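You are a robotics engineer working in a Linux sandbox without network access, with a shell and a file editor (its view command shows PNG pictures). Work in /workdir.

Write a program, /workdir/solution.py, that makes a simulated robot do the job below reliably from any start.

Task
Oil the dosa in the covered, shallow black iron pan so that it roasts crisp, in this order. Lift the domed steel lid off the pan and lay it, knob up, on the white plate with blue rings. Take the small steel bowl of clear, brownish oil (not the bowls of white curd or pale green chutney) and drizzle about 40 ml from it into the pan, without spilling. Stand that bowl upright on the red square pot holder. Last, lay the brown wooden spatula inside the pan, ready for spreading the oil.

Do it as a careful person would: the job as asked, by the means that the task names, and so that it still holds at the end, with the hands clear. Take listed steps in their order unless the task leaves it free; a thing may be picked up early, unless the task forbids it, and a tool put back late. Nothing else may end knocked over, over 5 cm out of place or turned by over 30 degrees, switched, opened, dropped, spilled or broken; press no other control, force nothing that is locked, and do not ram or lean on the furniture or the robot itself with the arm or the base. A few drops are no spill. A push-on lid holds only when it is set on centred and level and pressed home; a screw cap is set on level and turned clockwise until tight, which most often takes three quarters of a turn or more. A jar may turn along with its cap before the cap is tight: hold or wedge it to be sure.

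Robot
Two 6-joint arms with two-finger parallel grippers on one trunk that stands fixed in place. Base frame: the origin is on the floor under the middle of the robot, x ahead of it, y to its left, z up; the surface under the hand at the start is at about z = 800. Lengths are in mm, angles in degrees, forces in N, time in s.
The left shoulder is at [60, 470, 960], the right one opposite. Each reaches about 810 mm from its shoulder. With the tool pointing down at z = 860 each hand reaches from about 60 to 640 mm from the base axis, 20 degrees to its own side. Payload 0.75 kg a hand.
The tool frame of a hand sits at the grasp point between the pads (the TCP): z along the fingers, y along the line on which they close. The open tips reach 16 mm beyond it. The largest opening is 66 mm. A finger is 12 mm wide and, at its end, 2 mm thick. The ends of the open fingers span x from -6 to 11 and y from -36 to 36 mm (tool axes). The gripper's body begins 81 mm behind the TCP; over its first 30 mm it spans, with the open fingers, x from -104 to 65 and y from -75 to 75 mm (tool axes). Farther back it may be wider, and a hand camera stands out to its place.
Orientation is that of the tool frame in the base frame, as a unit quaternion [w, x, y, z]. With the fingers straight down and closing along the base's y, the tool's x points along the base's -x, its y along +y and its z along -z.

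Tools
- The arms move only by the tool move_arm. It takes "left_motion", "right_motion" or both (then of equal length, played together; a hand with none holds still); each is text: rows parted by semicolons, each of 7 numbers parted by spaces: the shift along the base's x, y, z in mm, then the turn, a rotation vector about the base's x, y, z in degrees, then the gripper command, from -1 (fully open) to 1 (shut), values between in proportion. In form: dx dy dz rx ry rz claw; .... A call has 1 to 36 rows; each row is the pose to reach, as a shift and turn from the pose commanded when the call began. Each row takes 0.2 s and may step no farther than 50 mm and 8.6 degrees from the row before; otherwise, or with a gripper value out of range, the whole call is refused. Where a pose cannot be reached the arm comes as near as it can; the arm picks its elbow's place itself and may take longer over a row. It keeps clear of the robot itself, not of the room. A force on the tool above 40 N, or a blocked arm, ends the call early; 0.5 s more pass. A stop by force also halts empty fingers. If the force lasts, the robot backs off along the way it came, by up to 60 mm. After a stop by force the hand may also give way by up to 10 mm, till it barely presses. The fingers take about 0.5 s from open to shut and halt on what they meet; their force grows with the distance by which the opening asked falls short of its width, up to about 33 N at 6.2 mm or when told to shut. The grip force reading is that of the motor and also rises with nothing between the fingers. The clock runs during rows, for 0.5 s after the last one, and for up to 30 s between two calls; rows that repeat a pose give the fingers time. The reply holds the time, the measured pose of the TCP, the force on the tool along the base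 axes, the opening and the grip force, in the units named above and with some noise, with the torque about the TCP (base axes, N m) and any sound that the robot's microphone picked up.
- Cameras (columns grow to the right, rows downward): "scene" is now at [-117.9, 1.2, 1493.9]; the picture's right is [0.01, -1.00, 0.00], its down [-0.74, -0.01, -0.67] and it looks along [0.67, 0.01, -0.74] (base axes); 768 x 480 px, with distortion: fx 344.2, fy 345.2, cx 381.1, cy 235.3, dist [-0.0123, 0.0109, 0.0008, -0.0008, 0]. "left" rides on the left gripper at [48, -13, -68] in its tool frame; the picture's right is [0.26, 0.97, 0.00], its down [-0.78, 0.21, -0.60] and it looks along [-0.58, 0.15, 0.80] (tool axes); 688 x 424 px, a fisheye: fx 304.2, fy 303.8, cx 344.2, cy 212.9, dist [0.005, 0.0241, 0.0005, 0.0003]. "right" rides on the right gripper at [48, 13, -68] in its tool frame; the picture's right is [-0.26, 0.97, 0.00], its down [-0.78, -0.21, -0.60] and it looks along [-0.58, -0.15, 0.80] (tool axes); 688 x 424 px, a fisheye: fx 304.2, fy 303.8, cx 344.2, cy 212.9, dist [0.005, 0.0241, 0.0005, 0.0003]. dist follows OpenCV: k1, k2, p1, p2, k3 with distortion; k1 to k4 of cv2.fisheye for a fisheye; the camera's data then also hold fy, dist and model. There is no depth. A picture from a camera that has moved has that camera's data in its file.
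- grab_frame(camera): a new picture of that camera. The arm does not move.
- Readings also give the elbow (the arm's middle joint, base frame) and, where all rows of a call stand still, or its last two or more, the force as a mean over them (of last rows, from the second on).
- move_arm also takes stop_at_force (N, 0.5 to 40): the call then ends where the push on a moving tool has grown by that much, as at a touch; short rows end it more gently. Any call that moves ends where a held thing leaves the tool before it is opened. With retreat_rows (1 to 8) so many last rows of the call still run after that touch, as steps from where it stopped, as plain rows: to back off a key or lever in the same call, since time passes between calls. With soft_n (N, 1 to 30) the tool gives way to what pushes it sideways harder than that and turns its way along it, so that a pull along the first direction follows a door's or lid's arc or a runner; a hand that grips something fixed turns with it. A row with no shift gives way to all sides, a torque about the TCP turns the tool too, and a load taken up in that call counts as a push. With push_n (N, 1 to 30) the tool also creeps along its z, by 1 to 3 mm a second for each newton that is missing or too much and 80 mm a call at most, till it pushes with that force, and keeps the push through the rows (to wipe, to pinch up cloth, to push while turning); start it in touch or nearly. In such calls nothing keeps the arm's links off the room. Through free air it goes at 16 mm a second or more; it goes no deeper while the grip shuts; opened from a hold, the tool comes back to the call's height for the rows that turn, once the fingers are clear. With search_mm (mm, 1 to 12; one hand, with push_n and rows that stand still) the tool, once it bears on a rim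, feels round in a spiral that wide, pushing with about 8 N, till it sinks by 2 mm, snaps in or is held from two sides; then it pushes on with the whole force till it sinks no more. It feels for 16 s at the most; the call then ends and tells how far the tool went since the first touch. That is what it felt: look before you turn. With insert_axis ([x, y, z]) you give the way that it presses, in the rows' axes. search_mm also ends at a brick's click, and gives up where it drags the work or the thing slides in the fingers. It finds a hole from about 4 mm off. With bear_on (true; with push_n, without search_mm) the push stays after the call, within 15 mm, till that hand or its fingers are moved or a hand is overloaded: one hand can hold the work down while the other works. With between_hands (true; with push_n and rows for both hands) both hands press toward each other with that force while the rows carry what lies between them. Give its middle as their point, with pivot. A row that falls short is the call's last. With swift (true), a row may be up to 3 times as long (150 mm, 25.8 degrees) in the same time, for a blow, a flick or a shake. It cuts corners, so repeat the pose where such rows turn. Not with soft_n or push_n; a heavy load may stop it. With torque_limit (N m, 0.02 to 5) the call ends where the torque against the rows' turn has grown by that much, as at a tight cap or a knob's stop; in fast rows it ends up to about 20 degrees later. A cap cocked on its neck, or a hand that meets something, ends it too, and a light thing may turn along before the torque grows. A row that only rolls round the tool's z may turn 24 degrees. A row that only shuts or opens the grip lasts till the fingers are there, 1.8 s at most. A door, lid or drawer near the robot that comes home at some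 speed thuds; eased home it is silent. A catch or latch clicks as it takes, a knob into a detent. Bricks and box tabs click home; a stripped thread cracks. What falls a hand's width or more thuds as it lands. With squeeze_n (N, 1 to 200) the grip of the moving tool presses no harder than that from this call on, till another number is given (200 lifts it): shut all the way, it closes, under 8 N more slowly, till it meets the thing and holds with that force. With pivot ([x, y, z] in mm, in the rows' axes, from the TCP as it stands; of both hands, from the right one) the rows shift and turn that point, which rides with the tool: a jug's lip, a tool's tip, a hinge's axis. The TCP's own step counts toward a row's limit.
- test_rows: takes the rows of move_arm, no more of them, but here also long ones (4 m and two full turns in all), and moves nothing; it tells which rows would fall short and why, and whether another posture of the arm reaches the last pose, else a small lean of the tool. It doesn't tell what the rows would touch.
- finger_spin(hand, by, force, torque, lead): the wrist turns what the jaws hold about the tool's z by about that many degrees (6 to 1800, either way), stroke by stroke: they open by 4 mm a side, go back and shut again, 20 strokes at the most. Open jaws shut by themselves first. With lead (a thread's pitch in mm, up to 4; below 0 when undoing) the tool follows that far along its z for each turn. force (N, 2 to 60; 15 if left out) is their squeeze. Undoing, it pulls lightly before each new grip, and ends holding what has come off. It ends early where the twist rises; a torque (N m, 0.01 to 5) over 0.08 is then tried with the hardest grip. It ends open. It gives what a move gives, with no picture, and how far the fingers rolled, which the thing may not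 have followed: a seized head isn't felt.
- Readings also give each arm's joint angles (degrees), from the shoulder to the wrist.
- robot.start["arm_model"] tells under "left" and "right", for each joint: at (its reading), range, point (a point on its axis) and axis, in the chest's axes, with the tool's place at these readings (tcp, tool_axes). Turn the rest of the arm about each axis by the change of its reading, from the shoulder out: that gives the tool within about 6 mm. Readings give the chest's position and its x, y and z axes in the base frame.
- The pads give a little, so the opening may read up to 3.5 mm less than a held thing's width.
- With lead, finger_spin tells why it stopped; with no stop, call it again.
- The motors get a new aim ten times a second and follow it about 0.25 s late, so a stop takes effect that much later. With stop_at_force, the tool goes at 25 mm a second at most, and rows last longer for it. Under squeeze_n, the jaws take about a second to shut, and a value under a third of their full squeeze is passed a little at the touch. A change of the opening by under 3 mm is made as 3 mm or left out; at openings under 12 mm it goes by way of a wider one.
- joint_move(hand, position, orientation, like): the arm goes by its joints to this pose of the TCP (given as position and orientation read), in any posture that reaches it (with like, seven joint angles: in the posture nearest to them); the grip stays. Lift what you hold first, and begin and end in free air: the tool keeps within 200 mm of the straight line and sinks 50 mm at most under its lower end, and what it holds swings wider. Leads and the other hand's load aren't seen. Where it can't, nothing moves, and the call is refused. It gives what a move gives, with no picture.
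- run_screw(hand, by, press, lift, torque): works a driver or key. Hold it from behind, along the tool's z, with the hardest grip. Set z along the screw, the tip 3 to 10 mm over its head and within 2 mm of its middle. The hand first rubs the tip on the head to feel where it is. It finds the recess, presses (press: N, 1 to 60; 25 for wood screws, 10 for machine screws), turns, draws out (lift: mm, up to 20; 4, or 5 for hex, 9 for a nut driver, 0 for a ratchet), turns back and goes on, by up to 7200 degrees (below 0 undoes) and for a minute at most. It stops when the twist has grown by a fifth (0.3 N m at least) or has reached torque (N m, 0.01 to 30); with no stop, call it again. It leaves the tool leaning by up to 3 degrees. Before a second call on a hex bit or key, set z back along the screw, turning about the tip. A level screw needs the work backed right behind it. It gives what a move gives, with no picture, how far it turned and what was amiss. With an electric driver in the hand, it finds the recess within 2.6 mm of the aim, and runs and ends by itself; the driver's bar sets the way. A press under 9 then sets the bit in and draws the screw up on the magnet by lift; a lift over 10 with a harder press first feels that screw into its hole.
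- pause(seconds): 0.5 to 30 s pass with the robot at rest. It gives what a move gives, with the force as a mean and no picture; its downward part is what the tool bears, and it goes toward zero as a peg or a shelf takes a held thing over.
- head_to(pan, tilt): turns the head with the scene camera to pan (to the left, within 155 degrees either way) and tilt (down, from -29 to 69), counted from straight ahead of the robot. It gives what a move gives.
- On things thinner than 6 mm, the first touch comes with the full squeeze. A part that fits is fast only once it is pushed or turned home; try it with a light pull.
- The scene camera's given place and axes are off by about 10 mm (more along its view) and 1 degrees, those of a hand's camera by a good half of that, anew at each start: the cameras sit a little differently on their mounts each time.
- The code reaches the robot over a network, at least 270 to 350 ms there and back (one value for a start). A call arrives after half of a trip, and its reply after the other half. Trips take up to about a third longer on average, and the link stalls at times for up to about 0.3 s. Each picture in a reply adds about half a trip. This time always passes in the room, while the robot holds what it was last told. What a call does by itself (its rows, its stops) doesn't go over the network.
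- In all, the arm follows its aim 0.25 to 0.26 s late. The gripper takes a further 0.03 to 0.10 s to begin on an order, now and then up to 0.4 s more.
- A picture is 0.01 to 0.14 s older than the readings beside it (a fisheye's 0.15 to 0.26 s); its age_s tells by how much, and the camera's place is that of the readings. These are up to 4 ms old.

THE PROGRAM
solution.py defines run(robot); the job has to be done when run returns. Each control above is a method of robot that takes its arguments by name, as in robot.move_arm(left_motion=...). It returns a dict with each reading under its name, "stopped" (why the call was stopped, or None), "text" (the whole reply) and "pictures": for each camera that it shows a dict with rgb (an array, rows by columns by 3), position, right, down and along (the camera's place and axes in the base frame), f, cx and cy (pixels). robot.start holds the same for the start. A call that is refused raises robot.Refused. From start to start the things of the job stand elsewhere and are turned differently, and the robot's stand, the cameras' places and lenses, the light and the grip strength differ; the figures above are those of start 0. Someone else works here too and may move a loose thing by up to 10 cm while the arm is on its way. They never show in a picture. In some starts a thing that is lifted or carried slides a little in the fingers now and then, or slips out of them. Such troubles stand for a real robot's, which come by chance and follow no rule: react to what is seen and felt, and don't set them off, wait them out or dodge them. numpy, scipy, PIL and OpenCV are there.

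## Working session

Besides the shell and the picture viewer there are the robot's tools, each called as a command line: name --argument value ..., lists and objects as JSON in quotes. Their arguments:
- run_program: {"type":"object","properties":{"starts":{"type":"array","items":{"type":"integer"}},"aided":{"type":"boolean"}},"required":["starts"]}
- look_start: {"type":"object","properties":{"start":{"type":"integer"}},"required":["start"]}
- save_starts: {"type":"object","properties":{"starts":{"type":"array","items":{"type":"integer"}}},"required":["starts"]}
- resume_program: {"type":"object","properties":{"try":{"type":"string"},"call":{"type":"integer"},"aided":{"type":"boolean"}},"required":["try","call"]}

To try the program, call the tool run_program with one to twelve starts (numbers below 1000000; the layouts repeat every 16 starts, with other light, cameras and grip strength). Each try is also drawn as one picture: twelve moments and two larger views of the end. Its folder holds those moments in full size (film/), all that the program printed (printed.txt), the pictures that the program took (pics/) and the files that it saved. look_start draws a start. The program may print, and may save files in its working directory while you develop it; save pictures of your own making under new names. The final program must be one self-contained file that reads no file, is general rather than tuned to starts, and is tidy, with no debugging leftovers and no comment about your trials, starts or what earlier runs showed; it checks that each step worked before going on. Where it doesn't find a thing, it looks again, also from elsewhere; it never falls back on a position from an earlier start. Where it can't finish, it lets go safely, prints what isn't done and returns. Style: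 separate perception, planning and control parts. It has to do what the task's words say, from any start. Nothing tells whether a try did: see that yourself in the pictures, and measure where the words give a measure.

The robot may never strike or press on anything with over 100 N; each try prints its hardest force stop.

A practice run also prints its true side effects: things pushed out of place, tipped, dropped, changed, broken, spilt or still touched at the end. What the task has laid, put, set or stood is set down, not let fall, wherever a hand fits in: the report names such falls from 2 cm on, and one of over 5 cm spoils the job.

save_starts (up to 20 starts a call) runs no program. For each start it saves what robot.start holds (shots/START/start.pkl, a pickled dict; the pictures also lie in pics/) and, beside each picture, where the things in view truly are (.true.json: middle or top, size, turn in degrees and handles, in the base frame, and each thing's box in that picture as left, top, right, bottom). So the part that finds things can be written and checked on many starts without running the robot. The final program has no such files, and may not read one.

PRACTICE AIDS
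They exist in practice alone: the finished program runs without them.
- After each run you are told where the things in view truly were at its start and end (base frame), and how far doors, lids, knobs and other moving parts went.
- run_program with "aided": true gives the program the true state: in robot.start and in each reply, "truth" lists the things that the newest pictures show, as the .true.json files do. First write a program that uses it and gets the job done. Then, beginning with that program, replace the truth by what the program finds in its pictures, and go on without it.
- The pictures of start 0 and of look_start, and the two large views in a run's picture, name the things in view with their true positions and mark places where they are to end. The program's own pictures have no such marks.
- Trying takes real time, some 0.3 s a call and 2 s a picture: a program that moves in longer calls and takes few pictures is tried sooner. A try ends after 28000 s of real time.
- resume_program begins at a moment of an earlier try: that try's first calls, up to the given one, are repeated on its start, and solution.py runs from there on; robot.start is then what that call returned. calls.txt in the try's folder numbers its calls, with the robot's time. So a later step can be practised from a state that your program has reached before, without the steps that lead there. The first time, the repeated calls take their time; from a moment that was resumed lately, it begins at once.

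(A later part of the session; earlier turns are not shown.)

```bash
cd /workdir && cat src/5_job.py; cat dev/devlog.py dev/lg.sh dev/build.sh dev/mont.py dev/crop.py dev/io_.py dev/mounts.py
```

```text
# --------------------------------------------------------------------------------------
# Control: the steps of the job
# --------------------------------------------------------------------------------------
class Job:
    """Each step can be begun again from whatever state a trouble has left."""

    def __init__(self, robot):
        self.body = Body(robot)
        self.left, self.right = self.body.left, self.body.right
        self.plate = self.pan = self.holder = None
        self.dose = Dose()

    # Looking ---------------------------------------------------------------------------
    def rest(self, hand):
        """Lifts an empty hand clear of everything and takes it out of the head's view."""
        if np.linalg.norm(hand.pose.p - rest_pose(hand).p) > 40:
            if hand.pose.p[2] < 920:
                hand.reach(hand.pose.shifted(50 * UP), GENTLE, within=12, tries=2)
            hand.draw_in()
            hand.claw = -1.0
            hand.move(rest_pose(hand))

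    def wake(self):
        """Finds out how each hand's camera sits."""
        self.body.call("head_to", pan=0, tilt=HEAD_TILT)
        for hand in (self.left, self.right):
            self.rest(hand)
            best = 0.6
            for pose in wall_poses(hand):
                hand.move(pose)
                mount, support = measure_mount(hand.picture(), hand.name, hand.opening)
                log("mount", hand.name, mount.p - STATED_MOUNT[hand.name].p, support)  #DEV
                if support > best:
                    hand.mount, best = mount, support
                if best > 0.92:
                    break
            self.rest(hand)

    def outlooks(self):
        """Views of the counter, from the head first and then from each free hand."""
        free = [hand for hand in (self.right, self.left) if not hand.load]
        for hand in free:
            self.rest(hand)
        yield self.body.look()
        for pan in (-20, 20, 0):
            self.body.call("head_to", pan=pan, tilt=HEAD_TILT)
            yield self.body.look()
        if len(free) == 2:
            for hand in free:
                for pose in search_poses(hand):
                    hand.move(pose)
                    yield hand.look()
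                self.rest(hand)

    def locate(self, *things):
        """The place of the first of some things that can be seen."""
        for view in self.outlooks():
            for thing in things:
                found = find(view, thing)
                if found:
                    log("located", thing.name, found)  #DEV
                    return found
        raise Trouble(f"the {things[0].name} was not found")

    def sight(self, hand, thing, near, reach, yaw=None):
        """Finds a level thing in a hand's picture, and the hand's own tilt by it."""
        found = find(hand.look(), thing, near, (reach, reach), yaw)
        log("sighted", thing.name, found)  #DEV
        if not found:
            raise Trouble(f"the {thing.name} is not where it was seen")
        return hand.level_by(found)

    def followed(self, found, view=None):
        """A thing at its new place, if the head sees past the arms that it has been moved."""
        view = (view or self.body.look()).without(*self.left.bulk(), *self.right.bulk())
        seen = find(view, found.thing.known(), found.centre, (125, 125))
        log("followed", found.thing.name, seen)  #DEV
        return seen if seen and apart(seen.centre, found.centre) > 10 else found

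    def bring(self, hand, target, route_to, pace):
        """Carries a load over a target, and after it if that is moved meanwhile."""
        for _ in range(4):
            route = list(route_to(target.centre + hand.offset))
            hand.convey(route + route[-1:], pace)
            before, target = target, self.followed(target)
            if target is before:
                return target
        raise Trouble(f"the {target.thing.name} does not stay in its place")

    def home_in(self, hand, found, grip_of, back, up, tilt, reach=(24, 16)):
        """Hovers off a thing till the hand's camera finds it where it was expected."""
        for _ in range(4):
            hand.reach(standing_off(grip_of(found), back, up), STEADY, within=4, tries=2)
            seen = follow_up(hand.look(), found.thing, found, reach, tilt)
            log("homing", found.thing.name, seen)  #DEV
            settled = np.linalg.norm(seen.centre - found.centre) < 10
            if settled and seen.support > 0.55:
                return seen if seen.support > 0.7 else found
            if seen.support < 0.65:
                break
            found = seen._replace(axis=found.axis)
        raise Trouble(f"the {found.thing.name} is not where it was seen")

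    def lies_on(self, hand, thing, target, within):
        """Whether the head sees a thing on the middle of a target. If it is off, the hand that
        laid it there learns by how much."""
        view = next(self.outlooks())
        found = find(view, thing, target.centre, (125, 125))
        if not found:
            return False
        target = self.followed(target, view.without(found.pose.out(thing.bulk)))
        log("lies", thing.name, found, apart(found.centre, target.centre))  #DEV
        if apart(found.centre, target.centre) > within and hand.parted is not None:
            hand.match(found.centre, hand.parted)
        return apart(found.centre, target.centre) <= within

    def set_down(self, hand, rise):
        """Sets the load down on something that is about rise higher than its usual ground."""
        hand.lower(hand.load_pose.p[2] - hand.load.height - rise)
        hand.release()
        self.rest(hand)

    # The lid ---------------------------------------------------------------------------
    def take_lid(self):
        hand = self.left
        seen = self.locate(LID, KNOB)
        knob = Found(at_height(seen.centre, KNOB.height), UP, 0.0, thing=KNOB)
        hand.move(standing_off(knob_grip(hand, knob.centre), 50, 120))
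        view = hand.look()
        lid = find(view, LID, knob.centre, (130, 130)) if seen.thing is LID else None
        log("sighted lid", lid)  #DEV
        if lid:
            lid = hand.level_by(lid)
            knob = lid._replace(centre=lid.centre + KNOB_RISE * lid.axis, thing=KNOB)
        else:
            knob = follow_up(view, KNOB, knob, (45, 25), 0.7)
        knob = self.home_in(hand, knob, lambda found: knob_grip(hand, found.centre), 0, 38, 0.7)
        hand.match((self.followed(seen) if seen.thing is LID else seen).centre, knob.centre)
        hand.reach(knob_grip(hand, knob.centre), GENTLE)
        hand.grasp(KNOB, knob._replace(centre=hand.pose.p + UP).pose, 22, 40)
        hand.carry(upright(at_height(hand.load_pose.p, KNOB.height + LID_LIFT), 0), GENTLE)

    def lay_lid(self):
        hand = self.left
        if not hand.load:
            self.plate = self.followed(self.plate) if self.plate else self.locate(PLATE)
            self.take_lid()

        def route_to(plate):
            for point in spaced([hand.load_pose.p, plate], 50):
                yield upright(at_height(point, KNOB.height + LID_LIFT), 0)

        self.plate = self.bring(hand, self.plate, route_to, STEADY)
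        self.set_down(hand, -2)

    def lid_is_laid(self):
        return self.lies_on(self.left, KNOB, self.plate, 22)

    # The oil ---------------------------------------------------------------------------
    def grasp_bowl(self):
        """Looks for the bowl where it left the fingers, if it has, or else all over the counter."""
        hand = self.right
        seen = self.locate(BOWL) if hand.parted is None else None
        near, hand.parted = at_height(seen.centre if seen else hand.parted, BOWL.height), None
        hand.move(bowl_overlook(near))
        bowl = self.sight(hand, BOWL, near, 160) if seen else self.sight(hand, BOWL.known(), near, 70)
        hand.set_opening(BOWL_OPENING)

        def grip_of(found):
            return bowl_grip(hand, found)

        bowl = hand.level_by(self.home_in(hand, bowl, grip_of, 45, 75, 2))
        if seen:
            hand.match(seen.centre, bowl.centre)
        bowl = self.home_in(hand, bowl, grip_of, 10, 36, 1, (6, 6))
        grip = grip_of(bowl)
        hand.reach(standing_off(grip, 0, 22), GENTLE, within=3)
        hand.reach(grip, GENTLE, within=3, tries=3)
        hand.grasp(BOWL, bowl._replace(yaw=heading_of_tool(grip)).pose, 3.3, 12)
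        hand.held = hand.held.turned(BOWL_SAG * hand.held.R[:, 0], np.zeros(3))
        return bowl.centre

    def take_bowl(self):
        """A bowl that stands too far out for a deep grip is first set down nearer."""
        hand = self.right
        for may_shift in (True, False):
            rim = self.grasp_bowl()
            shallow = lean_of(hand.pose) > BOWL_LEAN + 5
            heading = bowl_heading(hand, rim)
            hand.convey([upright(rim + (12 if hand.stretched else 25) * UP, heading)] * 2, GENTLE)
            hand.draw_in()
            if not (shallow and may_shift):
                break
            hand.convey((upright(at_height(point, rim[2] + 14), heading)
                         for point in spaced([hand.load_pose.p, rim - [56, 0, 0]], 18)), GENTLE)
            self.set_down(hand, 0)

    def gauge(self, place):
        """The depth of the oil in the held bowl, which is first set upright if it has slid."""
        hand, depth = self.right, None
        for _ in range(3):
            view, pose = self.left.look(), hand.load_pose
            bowl = find_held_bowl(view, Found(pose.p, pose.R[:, 2], 0.0))
            oil = find_oil(view, bowl)
            log("gauge", bowl, "off", bowl.centre - pose.p, "read", pose.R[:2, 2] * 57.3, "depth", oil.depth, oil.up[:2] * 57.3, oil.support)  #DEV
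            if bowl.support < 0.55 or oil.support < 0.6:
                continue
            depth, axis = oil.depth, swing(oil.up, UP) @ bowl.axis
            if angle_between(axis, pose.R[:, 2]) < 4:
                break
            hand.held = hand.pose.inverse().then(Pose(pose.p, swing(pose.R[:, 2], axis) @ pose.R))
            hand.convey([place] * 2, GENTLE)
        if depth is None:
            raise Trouble("the oil in the bowl cannot be seen")
        return depth

    def drizzle(self, place, angle):
        """Tips the bowl slowly, lets the oil run and tips it back; returns the angle reached."""
        hand = self.right
        hand.convey([tipped(place, angle - 7)], (6, 2))
        hand.convey([tipped(place, angle - 1.5), tipped(place, angle)], CREEP)
        self.body.call("pause", seconds=4)
        reached = angle_between(hand.load_pose.R[:, 2], UP)
        hand.convey([place.shifted(5 * UP), place], (8, 3))
        self.body.call("pause", seconds=2)
        return reached

    def pour_oil(self):
        hand = self.right
        if not hand.load:
            self.holder = self.holder or self.locate(HOLDER)
            self.pan = self.followed(self.pan) if self.pan else self.locate(DOSA)
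            self.take_bowl()
        self.pan = self.bring(hand, self.pan, lambda pan: bowl_route(
            hand, hand.load_pose.p, pouring_place(hand, pan).p, pan), GENTLE)
        place = pouring_place(hand, self.pan.centre + hand.offset)
        self.left.reach(watch_pose(self.left, place), STEADY, within=8, tries=2)
        self.dose.note(self.gauge(place))
        for _ in range(7):
            if self.dose.complete:
                break
            before, self.pan = self.pan, self.followed(self.pan)
            if self.pan is not before:
                raise Trouble("the pan has been moved")
            angle = self.dose.next_angle()
            reached = self.drizzle(place, angle)
            self.dose.note(self.gauge(place), reached)
            log("POUR asked", angle, "reached", reached, "poured", self.dose.poured, "bias", self.dose.bias)  #DEV
        self.rest(self.left)

    def oil_is_poured(self):
        return self.dose.complete

    def stand_bowl(self):
        hand = self.right
        self.holder = self.followed(self.holder)
        if not hand.load:
            self.take_bowl()
        self.holder = self.bring(hand, self.holder, lambda holder: bowl_route(
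            hand, hand.load_pose.p, holder, self.pan.centre + hand.offset), GENTLE)
        self.set_down(hand, HOLDER_THICKNESS)

    def bowl_stands(self):
        return self.lies_on(self.right, STANDING_BOWL, self.holder, 28)

    # The spatula -----------------------------------------------------------------------
    def take_spatula(self):
        hand = self.right
        seen = self.locate(SPATULA)

        def grip_of(found):
            return spatula_grip(hand, found, self.pan.centre)

        hand.move(standing_off(grip_of(seen), 100, 170))
        spatula = self.sight(hand, SPATULA, seen.centre, 130)
        self.body.look()  #DEV
        hand.set_opening(SPATULA_OPENING)
        spatula = self.home_in(hand, spatula, grip_of, 45, 70, 1)
        spatula = self.home_in(hand, spatula, grip_of, 0, 32, 1, (12, 8))
        hand.match(seen.centre, spatula.centre)
        grip = grip_of(spatula)
        hand.reach(standing_off(grip, 0, 14), GENTLE)
        hand.lower(hand.pose.p[2] - grip.p[2])
        heading = heading_of_tool(grip)
        along = (spatula.centre - hand.pose.p) @ toward(heading)
        hand.grasp(SPATULA, upright(hand.pose.p + along * toward(heading) + (spatula.centre - grip.p) * UP,
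                                    heading), 6, 26)
        hand.convey([upright(at_height(hand.load_pose.p, SPATULA.height + 42), heading)] * 2, GENTLE)

    def lay_spatula(self):
        hand = self.right
        if not hand.load:
            self.pan = self.followed(self.pan)
            self.take_spatula()
        self.pan = self.bring(hand, self.pan, lambda pan: spatula_route(
            hand.load_pose, upright(pan, hand.arm.bearing(pan)), self.holder.centre + hand.offset), STEADY)
        hand.look()  #DEV
        pan = self.pan.centre + hand.offset
        hand.carry(upright(at_height(pan, SPATULA.height + 15), hand.arm.bearing(pan)), GENTLE)
        hand.look()  #DEV
        hand.release()
        self.rest(hand)

    def spatula_is_laid(self):
        return self.lies_on(self.right, LAID_SPATULA, self.pan, 40)

    # Troubles --------------------------------------------------------------------------
    def recover(self, keep_hold=True):
        """Sets down what is not firmly held, and takes the free hands out of the way."""
        for hand in (self.right, self.left):
            try:
                if hand.load:
                    hand.carry(upright(hand.load_pose.p, heading_of(hand.load_pose.R[:, 0])), (8, 3))
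                if hand.load and not (keep_hold and hand.firm):
                    self.set_down(hand, HOLDER_THICKNESS)
                if not hand.load:
                    self.rest(hand)
            except (Trouble, self.body.robot.Refused) as trouble:
                print(f"While clearing up: {trouble}.")

    def attempt(self, do, holds):
        for _ in range(5):
            try:
                do()
                if holds():
                    return True
                print("The step did not hold; doing it again.")
            except (Trouble, self.body.robot.Refused) as trouble:
                print(f"Trouble: {trouble}.")
                log("TROUBLE", trouble)  #DEV
                self.recover()
        return False


def run(robot):
    job = Job(robot)
    steps = [("lay the lid on the plate", job.lay_lid, job.lid_is_laid),
             ("pour the oil into the pan", job.pour_oil, job.oil_is_poured),
             ("stand the bowl on the pot holder", job.stand_bowl, job.bowl_stands),
             ("lay the spatula in the pan", job.lay_spatula, job.spatula_is_laid)]
    job.attempt(job.wake, lambda: True)
    for k, (_, do, holds) in enumerate(steps):
        if not job.attempt(do, holds):
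            job.recover(keep_hold=False)
            print("Not done:", "; ".join(step[0] for step in steps[k:]))
            return
    print(f"Done, with about {job.dose.poured:.0f} ml of oil in the pan.")

# ---- development wrapper: logs every call ----
import pickle as _pk, traceback as _tb, time as _time
np.set_printoptions(precision=1, suppress=True, linewidth=200)
_LOG = open('log.txt', 'w')
def _fmt(x):
    if isinstance(x, Found): return f'<{x.centre} tilt {x.axis[:2]*57.3} sup {x.support:.2f} yaw {x.yaw:.0f}>'
    return str(round(x, 2)) if isinstance(x, (float, np.floating)) else str(x)
def log(*a):
    _LOG.write(' '.join(map(_fmt, a)) + '\n'); _LOG.flush()
WATCH = ['steel oil bowl', 'wooden spatula']
class _Spy:
    def __init__(s, robot):
        s._r = robot; s.start = robot.start; s.Refused = robot.Refused; s.n = 0; s.truth = {}; s.last = robot.start
        s._truth(robot.start)
    def _truth(s, r):
        for o in r.get('truth') or []: s.truth[o['name']] = o
    def __getattr__(s, name):
        def f(**k):
            s.n += 1
            r = getattr(s._r, name)(**k); s._truth(r)
            if name == 'grab_frame':
                cam = k['camera']; p = dict(r['pictures'][cam])
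                cv2.imwrite(f'v{s.n:03d}_{cam}.png', np.asarray(p.pop('rgb'))[..., ::-1])
                _pk.dump((p, {a: b for a, b in s.last.items() if a not in ('pictures', 'truth', 'text')}, r.get('truth')), open(f'v{s.n:03d}_{cam}.pkl', 'wb'))
                log(f'  #{s.n} pic {cam}', *[(o['name'][:9], o['centre'], o.get('tilt')) for o in r.get('truth') or [] if o['name'] in WATCH])
            else:
                if 'time' in r: s.last = r
                hs = [h for h in ('left', 'right') if h + '_motion' in k] or ['right']
                for h in hs:
                    if h + '_position' not in r: log(f'  #{s.n}', name, r.get('text')); continue
                    w, x, y, z = r[h + '_orientation']; R = Rotation.from_quat([x, y, z, w]).as_matrix()
                    extra = [l for l in r['text'].split('\n') if not l.startswith(('time', 'left', 'right', 'chest', 'head'))]
                    log(f'  #{s.n}', name[:4], h[0], len(k.get(h + '_motion', '').split(';')), 't', r['time'], r[h + '_position'], 'hd %.1f lean %.1f yz %.1f' % (heading_of(R[:, 1]) - 90, angle_between(R[:, 2], -UP), np.degrees(np.arcsin(R[2, 1]))),
                        'F', r[h + '_ft_force'], 'w', r[h + '_grip_width'], r[h + '_grasp_force'], 'q', [round(v) for i, v in enumerate(r[h + '_joint angles']) if i != 2], (r['stopped'] or '')[:70], *[e for e in extra if not e.startswith('stopped')])
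            return r
        return f
_real_run = run
def run(robot):
    try: _real_run(_Spy(robot))
    except Exception:
        log(_tb.format_exc()); print(_tb.format_exc().splitlines()[-1][:150])
#!/bin/bash
# lg.sh run [from to]: short log
f=$(ls -d /workdir/runs/$1*/log.txt | tail -1)
if [ -z "$2" ]; then grep -v "^  #.* \(move\|paus\|head\)" $f | grep -v "^  #.* pic" | cut -c1-190
else awk -v a=$2 -v b=$3 '{ if (match($0,/^  #[0-9]+/)) n=substr($0,4,RLENGTH-3)+0; if (n>=a && n<=b) print }' $f | sed 's/ q \[[^]]*\]//; s/  */ /g' | cut -c1-180; fi
#!/bin/bash
# build.sh final | dev | <experiment file>
cd /workdir
case $1 in
 final) cat src/[1-5]*.py | grep -v '#DEV$' > solution.py;;
 dev) cat src/[1-5]*.py dev/devlog.py > solution.py;;
 *) cat src/[1-5]*.py $1 dev/devlog.py > solution.py;;
esac
cat src/[1-5]*.py | grep -v '#DEV$' > dev/sol.py
python3 -m py_compile solution.py dev/sol.py
import sys,cv2,numpy as np,glob,os
# mont.py out cols scale dir names...
out,cols,sc,d=sys.argv[1],int(sys.argv[2]),float(sys.argv[3]),sys.argv[4]
ims=[]
for n in sys.argv[5:]:
    for f in sorted(glob.glob(os.path.join(d,n+'*.png'))):
        im=cv2.imread(f)
        im=cv2.resize(im,(int(688*sc),int(424*sc)),interpolation=cv2.INTER_AREA if sc<1 else cv2.INTER_CUBIC)
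        cv2.putText(im,os.path.basename(f)[:-4],(3,14),0,0.5,(0,255,255),1)
        ims.append(im)
while len(ims)%cols: ims.append(ims[0]*0)
cv2.imwrite(out,np.vstack([np.hstack(ims[i:i+cols]) for i in range(0,len(ims),cols)]))
import sys,cv2,numpy as np,glob,os
# crop.py cols scale x0 y0 x1 y1 files...
cols,sc=int(sys.argv[1]),float(sys.argv[2]); x0,y0,x1,y1=map(int,sys.argv[3:7]); ims=[]
for f in sys.argv[7:]:
    im=cv2.resize(cv2.imread(f)[y0:y1,x0:x1],None,fx=sc,fy=sc,interpolation=cv2.INTER_CUBIC)
    cv2.putText(im,f.split('/')[-2][-9:]+' '+os.path.basename(f)[:4],(3,14),0,0.5,(0,255,255),1); ims.append(im)
while len(ims)%cols: ims.append(ims[0]*0)
cv2.imwrite('/tmp/m.png',np.vstack([np.hstack(ims[i:i+cols]) for i in range(0,len(ims),cols)]))
import sys,json,pickle,glob,os; sys.path.insert(0,'/workdir/dev')
import numpy as np,cv2
np.set_printoptions(precision=1,suppress=True,linewidth=200)
def loadp(path):
    p=json.load(open(path+'.json')); p['rgb']=cv2.imread(path+'.png')[...,::-1].copy(); return p
def zoom(rgb,box,s,gain=1.0,gamma=1.0):
    x0,y0,x1,y1=box
    im=cv2.resize(rgb[y0:y1,x0:x1,::-1],None,fx=s,fy=s,interpolation=cv2.INTER_CUBIC)
    return np.clip((np.clip(im,0,255)/255.)**gamma*255*gain,0,255).astype(np.uint8).copy()
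def dots(im,uv,box,s,col=(0,255,0),r=1):
    for u,v in np.reshape(uv,(-1,2)):
        if np.isfinite(u) and abs(u)<1e4 and abs(v)<1e4: cv2.circle(im,(int((u-box[0]+.5)*s),int((v-box[1]+.5)*s)),r,col,-1)
def grid(ims,cols):
    h=max(i.shape[0] for i in ims);w=max(i.shape[1] for i in ims)
    ims=[cv2.copyMakeBorder(i,0,h-i.shape[0],0,w-i.shape[1],0) for i in ims]
    while len(ims)%cols: ims.append(ims[0]*0)
    return np.vstack([np.hstack(ims[i:i+cols]) for i in range(0,len(ims),cols)])
def loadv(path,mount=None):
    """a view saved by the dev wrapper"""
    import sol
    path=glob.glob(path+'*.pkl')[0][:-4]
    p,rd,truth=pickle.load(open(path+'.pkl','rb')); p['rgb']=cv2.imread(path+'.png')[...,::-1].copy()
    v=sol.View(p); h=path.split('_')[-1]; v.rd=rd; v.truth={o['name']:o for o in truth or []}; v.name=os.path.basename(path)
    if h!='scene': hand_view(v,h,mount,rd[h+'_grip_width'])
    return v
def hand_view(v,h,mount,w):
    import sol
    v.tool=v.pose.then(sol.STATED_MOUNT[h].inverse())
    if mount is not None:
        v.pose=v.tool.then(mount); v.hidden=sol.finger_mask(v,mount,w)
    return v
from io_ import *
import sol
def mounts(d):
    f=d+'/mounts.pkl'
    if not os.path.exists(f):
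        out={}
        for h in ('left','right'):
            fits=[]
            for p in sorted(glob.glob(d+f'/v*_{h}.pkl'))[:1]:
                fits.append(sol.measure_mount(loadv(p[:-4]),h,66))
            m=max(fits,key=lambda f:f[1])[0]; out[h]=(m.p,m.R)
        pickle.dump(out,open(f,'wb'))
    return {h:sol.Pose(*m) for h,m in pickle.load(open(f,'rb')).items()}
def lv(d,pre):
    f=glob.glob(d+'/'+pre+'*.pkl')[0][:-4]; h=f.split('_')[-1]
    return loadv(f,None if h=='scene' else mounts(d)[h])
class _R:
    def __init__(s,start): s.start=start
def body_at(v):
    st=pickle.load(open('/workdir/shots/0/start.pkl','rb'))
    b=sol.Body(_R(st)); b.readings.update(v.rd); return b
def show_hidden(v):
    im=v.rgb.copy(); c,_=cv2.findContours(v.hidden.astype(np.uint8),cv2.RETR_LIST,cv2.CHAIN_APPROX_NONE)
    cv2.drawContours(im,c,-1,(0,255,0),1); return im
```

```bash
cd /workdir && ls runs | tail -8; dev/lg.sh 015_start24 135 185 | head -80
```

```text
011_start18
011_start19
011_start24
012_start18
013_start19
014_start24
015_start18
015_start24
 #135 move r 3 t 280.0 [427.8, -343.1, 863.0] hd 47.0 lean 47.5 yz -11.5 F [-1.4, -0.8, 12.9] w 5.3 31.9 
 #136 move r 2 t 281.2 [425.7, -342.5, 863.0] hd 47.5 lean 47.0 yz -11.1 F [-0.1, -0.7, 2.1] w 5.5 32.5 
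 #137 move r 3 t 282.8 [425.9, -343.4, 862.3] hd 46.9 lean 46.9 yz -10.9 F [2.7, -0.7, 2.6] w 39.4 0.1 
 #138 move r 10 t 285.6 [423.0, -343.1, 910.6] hd 47.1 lean 46.4 yz -10.4 F [-1.1, -1.7, -7.8] w 39.4 0.0 
 #139 move r 12 t 288.8 [307.4, -458.2, 1125.5] hd 0.3 lean 23.4 yz -3.5 F [-2.2, -1.3, -9.6] w 66.0 0.0 
 #140 pic scene ('steel oil', [466.0, -370.0, 841.0], 1) ('wooden sp', [272.0, -348.0, 807.0], 0)
followed pot holder <[ 452.8 -377.2 807. ] tilt [-0. 0.1] sup 0.82 yaw 83>
lies oil bowl <[ 459.6 -369.9 873. ] tilt [-0.1 0.1] sup 0.80 yaw 0> 12.52
 #141 pic scene ('steel oil', [466.0, -370.0, 841.0], 1) ('wooden sp', [272.0, -348.0, 807.0], 0)
followed pan with the dosa <[390.4 -5.9 806. ] tilt [-0.1 0. ] sup 0.86 yaw 0>
 #142 pic scene ('steel oil', [466.0, -370.0, 841.0], 1) ('wooden sp', [272.0, -348.0, 807.0], 0)
located spatula <[ 270.7 -357. 807. ] tilt [-0. -0.] sup 0.65 yaw 66>
 #143 move r 15 t 299.6 [231.1, -445.3, 991.9] hd 65.4 lean 18.3 yz -2.2 F [0.9, 1.8, 4.9] w 66.0 0.1 
 #144 pic right ('steel oil', [466.0, -370.0, 841.0], 1) ('wooden sp', [272.0, -348.0, 807.0], 0)
sighted spatula <[ 254.6 -362.8 815.1] tilt [-0. -2.6] sup 0.99 yaw 67>
 #145 pic scene ('steel oil', [466.0, -370.0, 841.0], 1) ('wooden sp', [272.0, -348.0, 807.0], 0)
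 #146 move r 3 t 303.2 [230.3, -444.7, 990.8] hd 65.5 lean 18.3 yz -2.0 F [0.6, -2.9, 4.9] w 40.0 0.2 
 #147 move r 9 t 305.8 [239.0, -406.4, 894.1] hd 67.1 lean 19.7 yz -2.1 F [0.0, -2.4, 7.6] w 40.0 0.0 
 #148 pic right ('steel oil', [466.0, -370.0, 841.0], 1) ('wooden sp', [272.0, -348.0, 807.0], 0)
homing spatula <[ 258. -367.1 810.4] tilt [0.8 0.5] sup 0.97 yaw 67>
 #149 move r 6 t 309.1 [258.7, -361.5, 852.6] hd 67.3 lean 19.8 yz -2.3 F [-10.2, -4.9, 3.9] w 40.0 0.0 
 #150 pic right ('steel oil', [466.0, -370.0, 841.0], 1) ('wooden sp', [272.0, -348.0, 807.0], 0)
homing spatula <[ 263.6 -360.9 810.8] tilt [1. 1.5] sup 0.99 yaw 67>
 #151 move r 5 t 312.0 [266.6, -355.4, 836.9] hd 67.1 lean 20.2 yz -2.4 F [-8.5, -5.1, 4.7] w 40.0 0.0 
 #152 move r 3 t 313.4 [268.5, -354.3, 827.4] hd 67.4 lean 20.2 yz -2.5 F [3.0, -1.6, 6.9] w 40.0 0.0 
 #153 move r 3 t 314.9 [268.1, -354.3, 824.0] hd 67.3 lean 20.3 yz -2.5 F [2.6, -0.4, 7.7] w 40.0 0.0 
 #154 move r 3 t 316.3 [268.4, -354.4, 821.1] hd 67.3 lean 20.3 yz -2.5 F [3.4, -0.9, 6.5] w 40.0 0.1 
 #155 move r 3 t 317.7 [268.3, -354.2, 818.1] hd 67.6 lean 20.5 yz -2.7 F [1.5, -3.5, 14.4] w 40.0 0.5 
 #156 move r 3 t 319.1 [268.6, -354.5, 818.0] hd 67.8 lean 20.9 yz -2.8 F [-7.5, -14.2, 33.2] w 40.5 2.0 
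 #157 move r 3 t 320.2 [268.3, -354.4, 818.2] hd 68.0 lean 21.0 yz -3.0 F [-1.9, -4.9, 7.2] w 40.5 1.2 stopped in row 2 (right hand): the force on the tool passed its limit stops s
TROUBLE the right arm was stopped: stopped in row 2 (right hand): the force on the tool passed its limit at 58 N (the readings are from after the stop); the commanded pose is now t
 #158 move r 10 t 323.1 [268.2, -354.6, 868.2] hd 68.0 lean 21.0 yz -3.2 F [-0.6, 1.4, -11.9] w 40.0 0.1 stops so far: 1, the hardest at 58 N
 #159 move r 15 t 326.9 [308.1, -458.6, 1117.9] hd -0.4 lean 22.3 yz -0.6 F [-7.5, -2.5, -10.2] w 66.0 0.1 stops so far: 1, the hardest at 58 N
 #160 pic scene ('steel oil', [466.0, -370.0, 841.0], 1) ('wooden sp', [272.0, -348.0, 807.0], 0)
followed pan with the dosa <[391.2 -5.8 806. ] tilt [-0.1 -0. ] sup 0.87 yaw 0>
 #161 pic scene ('steel oil', [466.0, -370.0, 841.0], 1) ('wooden sp', [272.0, -348.0, 807.0], 0)
located spatula <[ 271.1 -356.9 807. ] tilt [-0. 0.] sup 0.64 yaw 66>
 #162 move r 15 t 336.2 [233.5, -443.3, 991.0] hd 66.4 lean 20.1 yz -2.0 F [-1.1, 0.3, 7.3] w 66.0 0.1 stops so far: 1, the hardest at 58 N
 #163 pic right ('steel oil', [466.0, -370.0, 841.0], 1) ('wooden sp', [272.0, -348.0, 807.0], 0)
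sighted spatula <[ 255. -370.6 808.2] tilt [-0.3 -1.9] sup 0.97 yaw 67>
 #164 pic scene ('steel oil', [466.0, -370.0, 841.0], 1) ('wooden sp', [272.0, -348.0, 807.0], 0)
 #165 move r 3 t 339.9 [233.3, -443.7, 990.5] hd 66.4 lean 20.3 yz -1.9 F [1.2, -0.2, 3.1] w 40.0 0.1 stops so far: 1, the hardest at 58 N
 #166 move r 9 t 342.6 [238.2, -412.4, 888.3] hd 67.1 lean 21.6 yz -1.7 F [0.1, -3.2, 7.9] w 40.0 0.0 stops so far: 1, the hardest at 58 N
 #167 pic right ('steel oil', [466.0, -370.0, 841.0], 1) ('wooden sp', [272.0, -348.0, 807.0], 0)
homing spatula <[ 258.5 -368. 804.4] tilt [0.6 1.6] sup 0.98 yaw 67>
 #168 move r 6 t 345.9 [259.3, -362.4, 846.5] hd 67.7 lean 21.6 yz -1.6 F [-9.7, -5.1, 3.5] w 40.0 0.0 stops so far: 1, the hardest at 58 N
 #169 pic right ('steel oil', [466.0, -370.0, 841.0], 1) ('wooden sp', [272.0, -348.0, 807.0], 0)
homing spatula <[ 262.7 -363.3 810.3] tilt [1.7 3.3] sup 0.91 yaw 67>
 #170 move r 4 t 348.6 [265.0, -358.1, 836.5] hd 67.1 lean 21.7 yz -1.9 F [-9.0, -5.2, 4.0] w 40.0 0.0 stops so far: 1, the hardest at 58 N
 #171 move r 3 t 350.1 [267.1, -356.4, 826.7] hd 67.3 lean 22.0 yz -2.1 F [3.1, -1.1, 7.0] w 40.0 0.0 stops so far: 1, the hardest at 58 N
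 #172 move r 3 t 351.5 [267.3, -356.4, 823.4] hd 67.2 lean 21.9 yz -2.2 F [2.9, -2.5, 6.8] w 40.0 0.1 stops so far: 1, the hardest at 58 N
 #173 move r 3 t 352.9 [266.6, -356.3, 820.3] hd 67.2 lean 21.9 yz -2.2 F [3.7, -2.6, 6.9] w 40.0 0.1 stops so far: 1, the hardest at 58 N
 #174 move r 3 t 354.3 [267.0, -356.0, 817.6] hd 67.5 lean 22.0 yz -2.3 F [0.5, -6.8, 16.5] w 40.0 0.0 stops so far: 1, the hardest at 58 N
 #175 move r 3 t 355.7 [267.2, -356.2, 817.5] hd 67.8 lean 22.5 yz -2.7 F [-8.7, -14.7, 32.8] w 40.7 2.6 stops so far: 1, the hardest at 58 N
 #176 move r 3 t 356.8 [266.9, -356.2, 817.7] hd 67.8 lean 22.5 yz -2.7 F [-0.6, -4.9, 6.7] w 40.5 1.1 stopped in row 2 (right hand): the force on the tool passed its limit stops s
TROUBLE the right arm was stopped: stopped in row 2 (right hand): the force on the tool passed its limit at 58 N (the readings are from after the stop); the commanded pose is now t
 #177 move r 10 t 359.6 [266.9, -356.4, 867.7] hd 68.0 lean 22.7 yz -3.0 F [-0.7, 2.0, -12.0] w 40.0 0.0 stops so far: 2, the hardest at 58 N
 #178 move r 15 t 363.5 [308.2, -458.6, 1117.4] hd -0.5 lean 22.5 yz 1.3 F [-7.4, -1.3, -11.6] w 66.0 0.1 stops so far: 2, the hardest at 58 N
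 #179 pic scene ('steel oil', [466.0, -370.0, 841.0], 1) ('wooden sp', [272.0, -348.0, 807.0], 0)
followed pan with the dosa <[391.1 -5.1 806. ] tilt [-0.1 0. ] sup 0.87 yaw 0>
 #180 pic scene ('steel oil', [466.0, -370.0, 841.0], 1) ('wooden sp', [272.0, -348.0, 807.0], 0)
located spatula <[ 270.3 -354.2 807. ] tilt [-0. 0.] sup 0.65 yaw 65>
 #181 move r 15 t 373.0 [230.0, -439.5, 991.2] hd 65.1 lean 22.0 yz -1.6 F [0.2, 1.9, 4.2] w 66.0 0.0 stops so far: 2, the hardest at 58 N
 #182 pic right ('steel oil', [466.0, -370.0, 841.0], 1) ('wooden sp', [272.0, -348.0, 807.0], 0)
sighted spatula <[ 254.1 -377.2 805.1] tilt [-0.1 -0.2] sup 0.99 yaw 67>
 #183 pic scene ('steel oil', [466.0, -370.0, 841.0], 1) ('wooden sp', [272.0, -348.0, 807.0], 0)
 #184 move r 3 t 376.7 [229.6, -439.5, 990.5] hd 65.1 lean 22.1 yz -1.4 F [1.6, 2.0, 4.4] w 40.0 0.0 stops so far: 2, the hardest at 58 N
 #185 move r 9 t 379.3 [238.3, -413.3, 887.5] hd 67.1 lean 21.9 yz -1.8 F [0.4, -3.6, 7.6] w 40.0 0.0 stops so far: 2, the hardest at 58 N
```

View /workdir/start0/pics/000_scene.png

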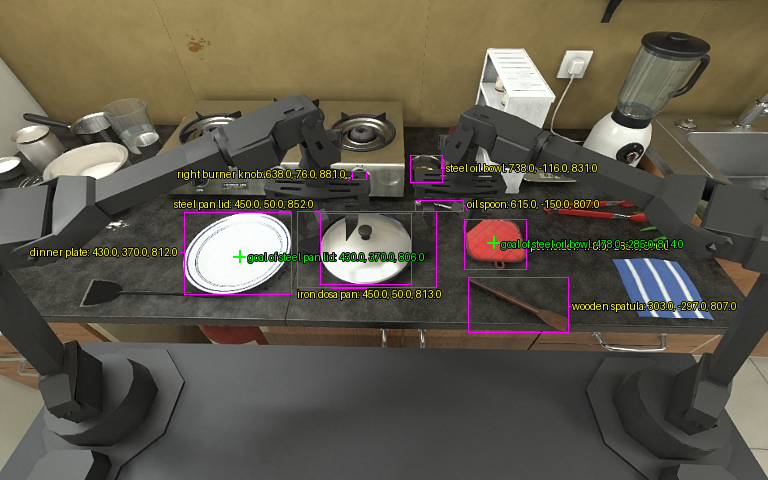

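```bash
cd /workdir && dev/lg.sh 015_start24 22 45 | grep -v pic | cut -c1-130; echo; dev/lg.sh 015_start24 120 137 | cut -c1-130; echo;  dev/lg.sh 015_start18 128 146 | cut -c1-130
```

```text
 #22 move r 11 t 45.9 [299.1, -460.7, 1122.8] hd 0.2 lean 19.7 yz 0.4 F [8.8, 1.5, 8.8] w 66.0 0.0 
 #23 move r 13 t 49.3 [397.5, -307.7, 1214.4] hd 30.3 lean 71.5 yz 0.2 F [-0.1, -4.1, 5.6] w 66.0 0.1 
mount right [-4.3 1.8 3.3] 0.99
 #25 move r 14 t 54.1 [299.8, -459.7, 1120.2] hd -0.3 lean 20.8 yz 0.4 F [-5.0, 1.7, -8.0] w 66.0 0.1 
located plate <[371.7 301. 823. ] tilt [-0. 0.1] sup 1.00 yaw 0>
located lid <[391.7 -10. 824. ] tilt [0.1 0.1] sup 0.98 yaw 0>
 #28 move l 18 t 63.5 [361.6, 31.5, 995.9] hd -55.1 lean 14.7 yz 0.2 F [-10.9, 16.2, -5.5] w 66.0 0.0 
sighted lid <[392. -17.1 828.8] tilt [0.5 3. ] sup 0.92 yaw 0>
 #30 move l 8 t 67.3 [392.9, -6.0, 919.8] hd -55.4 lean 16.8 yz -2.0 F [-11.9, 15.5, -0.1] w 66.0 0.0 
homing lid's knob <[397.1 -6.5 882.8] tilt [ 0.5 -0.5] sup 0.85 yaw 0>
followed lid <[392.4 -10.1 824. ] tilt [0. 0.1] sup 1.00 yaw 0>
 #33 move l 8 t 71.9 [397.6, -6.7, 882.7] hd -54.9 lean 17.5 yz -2.3 F [0.5, 0.8, 3.9] w 66.0 0.0 
 #34 move l 3 t 73.9 [397.9, -6.5, 882.5] hd -54.9 lean 17.5 yz -2.3 F [2.8, -4.2, 7.1] w 30.6 31.6 
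 #35 move l 6 t 75.9 [397.8, -5.7, 898.3] hd -55.0 lean 17.2 yz -2.2 F [3.8, -2.7, -9.0] w 30.6 31.8 
 #36 move l 3 t 77.3 [397.2, -7.4, 907.7] hd -54.5 lean 18.3 yz -2.1 F [16.1, -19.7, -2.2] w 30.6 31.2 
 #37 move l 5 t 79.2 [394.2, 37.5, 909.6] hd -54.8 lean 18.5 yz -2.3 F [13.6, -18.2, -3.9] w 30.6 31.6 
 #38 move l 5 t 81.0 [392.3, 81.0, 910.5] hd -55.3 lean 18.4 yz -2.4 F [8.6, -8.9, -6.4] w 30.6 31.4 
 #39 move l 5 t 82.8 [388.3, 126.7, 910.0] hd -54.8 lean 17.9 yz -2.3 F [12.7, -13.8, -4.0] w 30.6 31.6 
 #40 move l 5 t 84.6 [385.4, 170.3, 909.8] hd -55.0 lean 18.4 yz -2.2 F [12.0, -10.3, -4.7] w 30.6 31.7 
 #41 move l 5 t 86.4 [383.0, 216.2, 908.7] hd -55.1 lean 18.7 yz -2.4 F [12.8, -10.4, -5.1] w 30.6 31.6 
 #42 move l 5 t 88.2 [380.5, 259.4, 908.9] hd -54.8 lean 18.3 yz -2.1 F [10.6, -5.6, -7.1] w 30.6 31.5 
 #43 move l 5 t 90.0 [378.3, 303.8, 909.2] hd -54.9 lean 18.6 yz -2.1 F [13.3, -5.8, -6.1] w 30.6 31.1 
 #44 move l 2 t 91.2 [377.0, 305.1, 907.5] hd -55.0 lean 18.2 yz -2.1 F [3.1, -0.9, -0.1] w 30.6 31.5 
followed plate <[370.8 301.4 823. ] tilt [-0. -0.] sup 1.00 yaw 0>

 #120 move r 6 t 254.9 [386.8, -187.6, 891.5] hd 69.4 lean 44.9 yz -10.4 F [12.6, 7.6, -8.9] w 5.5 31.0 
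 #121 move r 6 t 256.9 [391.0, -208.3, 892.0] hd 66.9 lean 45.3 yz -10.7 F [12.4, 8.0, -7.4] w 5.5 31.8 
 #122 move r 6 t 258.9 [396.2, -232.5, 893.7] hd 63.6 lean 45.4 yz -10.6 F [14.2, 5.3, -7.2] w 5.5 32.0 
 #123 move r 6 t 260.9 [401.9, -254.4, 891.6] hd 60.5 lean 45.6 yz -10.7 F [10.7, 7.3, -6.5] w 5.5 31.7 
 #124 move r 6 t 262.9 [408.1, -276.0, 891.3] hd 57.2 lean 45.9 yz -10.5 F [13.4, 5.9, -7.3] w 5.5 31.4 
 #125 move r 6 t 265.0 [413.9, -297.5, 892.3] hd 53.9 lean 45.8 yz -10.4 F [12.6, 4.7, -7.8] w 5.5 32.0 
 #126 move r 6 t 267.0 [419.3, -322.7, 891.5] hd 50.5 lean 46.1 yz -10.8 F [14.4, 4.5, -6.6] w 5.5 31.6 
 #127 move r 5 t 268.8 [426.7, -343.5, 891.9] hd 47.1 lean 46.6 yz -10.5 F [13.2, 2.9, -8.1] w 5.5 32.4 
 #128 move r 2 t 270.1 [425.4, -343.7, 891.8] hd 46.9 lean 46.6 yz -10.4 F [14.8, 0.2, -6.7] w 5.5 31.9 
 #129 pic scene ('steel oil', [461.0, -372.0, 871.0], 6) ('wooden sp', [272.0, -348.0, 807.0], 0)
followed pot holder <[ 450.1 -375.7 807. ] tilt [-0.1 -0. ] sup 0.80 yaw 86>
 #130 move r 5 t 273.0 [424.9, -345.0, 873.3] hd 46.5 lean 46.4 yz -10.5 F [2.9, 1.0, 4.2] w 5.5 31.9 
 #131 move r 3 t 274.4 [425.3, -344.9, 868.9] hd 46.6 lean 46.3 yz -10.5 F [0.5, 1.1, 3.8] w 5.5 32.0 
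 #132 move r 3 t 275.8 [425.4, -344.7, 865.6] hd 46.6 lean 46.3 yz -10.6 F [2.6, 0.2, 4.6] w 5.5 31.9 
 #133 move r 3 t 277.2 [426.0, -344.6, 864.0] hd 46.6 lean 46.6 yz -10.9 F [1.8, 0.7, 6.0] w 5.3 32.0 
 #134 move r 3 t 278.6 [427.0, -344.0, 863.3] hd 46.8 lean 47.1 yz -11.2 F [-0.9, -0.5, 9.4] w 5.3 32.0 
 #135 move r 3 t 280.0 [427.8, -343.1, 863.0] hd 47.0 lean 47.5 yz -11.5 F [-1.4, -0.8, 12.9] w 5.3 31.9 
 #136 move r 2 t 281.2 [425.7, -342.5, 863.0] hd 47.5 lean 47.0 yz -11.1 F [-0.1, -0.7, 2.1] w 5.5 32.5 
 #137 move r 3 t 282.8 [425.9, -343.4, 862.3] hd 46.9 lean 46.9 yz -10.9 F [2.7, -0.7, 2.6] w 39.4 0.1 

 #128 move r 6 t 284.2 [415.8, -139.3, 893.5] hd 72.7 lean 44.2 yz -9.4 F [14.4, 10.7, -9.1] w 4.6 22.8 stops so far: 1, the harde
 #129 move r 6 t 286.2 [418.9, -164.6, 893.2] hd 70.0 lean 44.1 yz -8.9 F [14.9, 9.4, -8.2] w 4.6 22.9 stops so far: 1, the hardes
 #130 move r 5 t 288.1 [422.4, -184.7, 894.9] hd 68.0 lean 43.7 yz -9.5 F [14.3, 9.1, -8.4] w 4.6 22.4 stops so far: 1, the hardes
 #131 move r 6 t 290.2 [425.8, -207.5, 893.1] hd 64.8 lean 44.1 yz -9.0 F [13.3, 7.5, -10.1] w 4.6 22.8 stops so far: 1, the harde
 #132 move r 6 t 292.2 [430.2, -229.6, 893.8] hd 62.3 lean 44.2 yz -9.4 F [14.6, 8.4, -7.8] w 4.6 22.8 stops so far: 1, the hardes
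 #133 move r 6 t 294.3 [434.7, -252.5, 892.4] hd 59.5 lean 43.9 yz -8.8 F [13.6, 6.1, -8.6] w 4.6 23.0 stops so far: 1, the hardes
 #134 move r 6 t 296.6 [437.7, -273.3, 892.8] hd 56.4 lean 44.0 yz -8.8 F [14.5, 5.1, -9.5] w 4.6 23.2 stops so far: 1, the hardes
 #135 move r 6 t 298.6 [442.5, -298.3, 894.2] hd 53.5 lean 43.8 yz -9.1 F [15.4, 5.4, -8.1] w 4.6 23.1 stops so far: 1, the hardes
 #136 move r 2 t 299.9 [442.2, -295.8, 894.8] hd 53.2 lean 44.5 yz -9.2 F [4.8, -0.7, 2.9] w 4.6 23.2 stops so far: 1, the hardest
 #137 pic scene ('steel oil', [473.0, -317.0, 867.0], 2) ('wooden sp', [298.0, -419.0, 807.0], 0)
followed pot holder <[ 485.1 -302.4 807. ] tilt [ 0. -0.] sup 0.98 yaw 56>
 #138 move r 5 t 303.0 [442.6, -295.8, 874.6] hd 53.3 lean 44.6 yz -9.3 F [1.0, 1.1, 3.7] w 4.6 22.4 stops so far: 1, the hardest 
 #139 move r 3 t 304.4 [442.8, -295.8, 871.3] hd 53.2 lean 44.7 yz -9.4 F [1.2, 1.2, 3.9] w 4.6 23.5 stops so far: 1, the hardest 
 #140 move r 3 t 305.9 [443.8, -295.8, 870.0] hd 52.9 lean 45.0 yz -9.7 F [-2.9, -0.1, 7.7] w 4.6 23.1 stops so far: 1, the hardes
 #141 move r 3 t 307.4 [445.0, -295.2, 869.7] hd 53.1 lean 45.4 yz -10.0 F [-2.3, 0.7, 9.9] w 4.6 23.2 stops so far: 1, the hardes
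 #142 move r 3 t 308.8 [446.2, -294.5, 869.8] hd 53.0 lean 45.9 yz -10.2 F [-1.4, 0.4, 12.2] w 4.4 23.1 stops so far: 1, the harde
 #143 move r 2 t 310.1 [443.7, -294.2, 869.1] hd 53.6 lean 45.3 yz -9.9 F [-1.2, 1.9, 5.4] w 4.6 23.2 stops so far: 1, the hardest
 #144 move r 3 t 312.6 [445.1, -294.5, 870.1] hd 53.4 lean 45.7 yz -10.2 F [1.5, 1.2, 1.2] w 38.6 0.0 stops so far: 1, the hardest
 #145 move r 10 t 315.4 [442.4, -297.2, 911.6] hd 53.5 lean 44.0 yz -9.5 F [0.6, 0.4, -9.0] w 38.6 0.0 stops so far: 1, the hardes
 #146 move r 14 t 319.1 [305.7, -458.4, 1129.0] hd 0.4 lean 20.7 yz -0.4 F [2.4, 1.9, -8.8] w 65.9 0.0 stops so far: 1, the hardes
```

```bash
cd /workdir && python3 dev/mont.py /tmp/m.png 2 1.0 runs/015_start24 v144 v148 v150 v145 && python3 - <<'E'
import json
for o in json.load(open('/workdir/shots/3/pics/000_scene.true.json')) if False else []: print(o)
import glob
f=glob.glob('/workdir/shots/3/pics/*scene*true.json')[0]
t=json.load(open(f))
for o in (t if isinstance(t,list) else t.get('things',t)): print(o)
E
```

```text
{'name': 'steel pan lid', 'centre': [400.0, 0.0, 852.0], 'size': [232.0, 232.0, 64.0], 'yaw': -90.0, 'tilt': 0, 'foot_top_z': [820.0, 884.0], 'box': [348, 242, 443, 321]}
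{'name': 'dinner plate', 'centre': [380.0, 320.0, 812.0], 'size': [260.0, 260.0, 24.0], 'yaw': -90.0, 'tilt': 0, 'foot_top_z': [800.0, 824.0], 'box': [206, 235, 317, 322]}
{'name': 'steel oil bowl', 'centre': [688.0, -166.0, 831.0], 'size': [96.0, 94.0, 62.0], 'yaw': -90.0, 'tilt': 0, 'foot_top_z': [800.0, 862.0], 'box': [441, 182, 475, 215]}
{'name': 'iron dosa pan', 'centre': [400.0, 0.0, 813.0], 'size': [351.0, 251.0, 26.0], 'yaw': -90.0, 'tilt': 0, 'foot_top_z': [800.0, 826.0], 'box': [324, 239, 468, 324]}
{'name': 'pot holder', 'centre': [429.0, -301.0, 806.0], 'size': [142.0, 161.0, 12.0], 'yaw': -88.0, 'tilt': 0, 'foot_top_z': [800.0, 812.0], 'box': [485, 257, 554, 311]}
{'name': 'wooden spatula', 'centre': [266.0, -354.0, 807.0], 'size': [227.0, 39.0, 15.0], 'yaw': -74.0, 'tilt': 0, 'foot_top_z': [800.0, 815.0], 'box': [506, 326, 606, 356]}
{'name': 'oil spoon', 'centre': [565.0, -200.0, 807.0], 'size': [140.0, 29.0, 14.0], 'yaw': 82.0, 'tilt': 0, 'foot_top_z': [800.0, 814.0], 'handles': [[562.0, -219.0, 807.0]], 'box': [446, 230, 491, 244]}
{'name': 'right burner knob', 'centre': [588.0, 26.0, 881.0], 'handles': [[576.0, 26.0, 886.0]], 'moves': 'turns', 'axis': [-0.91, 0.0, 0.42], 'pivot': [599.0, 26.0, 876.0], 'now': 0.0, 'shut_open': [0.0, 170.0], 'box': [383, 197, 399, 216]}
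{'name': 'middle burner knob', 'centre': [588.0, 257.0, 881.0], 'handles': [[576.0, 257.0, 886.0]], 'moves': 'turns', 'axis': [-0.91, 0.0, 0.42], 'pivot': [599.0, 257.0, 876.0], 'now': 0.0, 'shut_open': [0.0, 170.0]}
{'name': 'lid', 'centre': [722.0, -263.0, 940.0], 'size': [70.0, 70.0, 25.0], 'yaw': -72.0, 'tilt': 0, 'foot_top_z': [927.0, 952.0], 'box': [485, 154, 504, 163]}
{'name': 'lid', 'centre': [685.0, -395.0, 957.0], 'size': [36.0, 36.0, 18.0], 'yaw': 180.0, 'tilt': 0, 'foot_top_z': [948.0, 966.0]}
```

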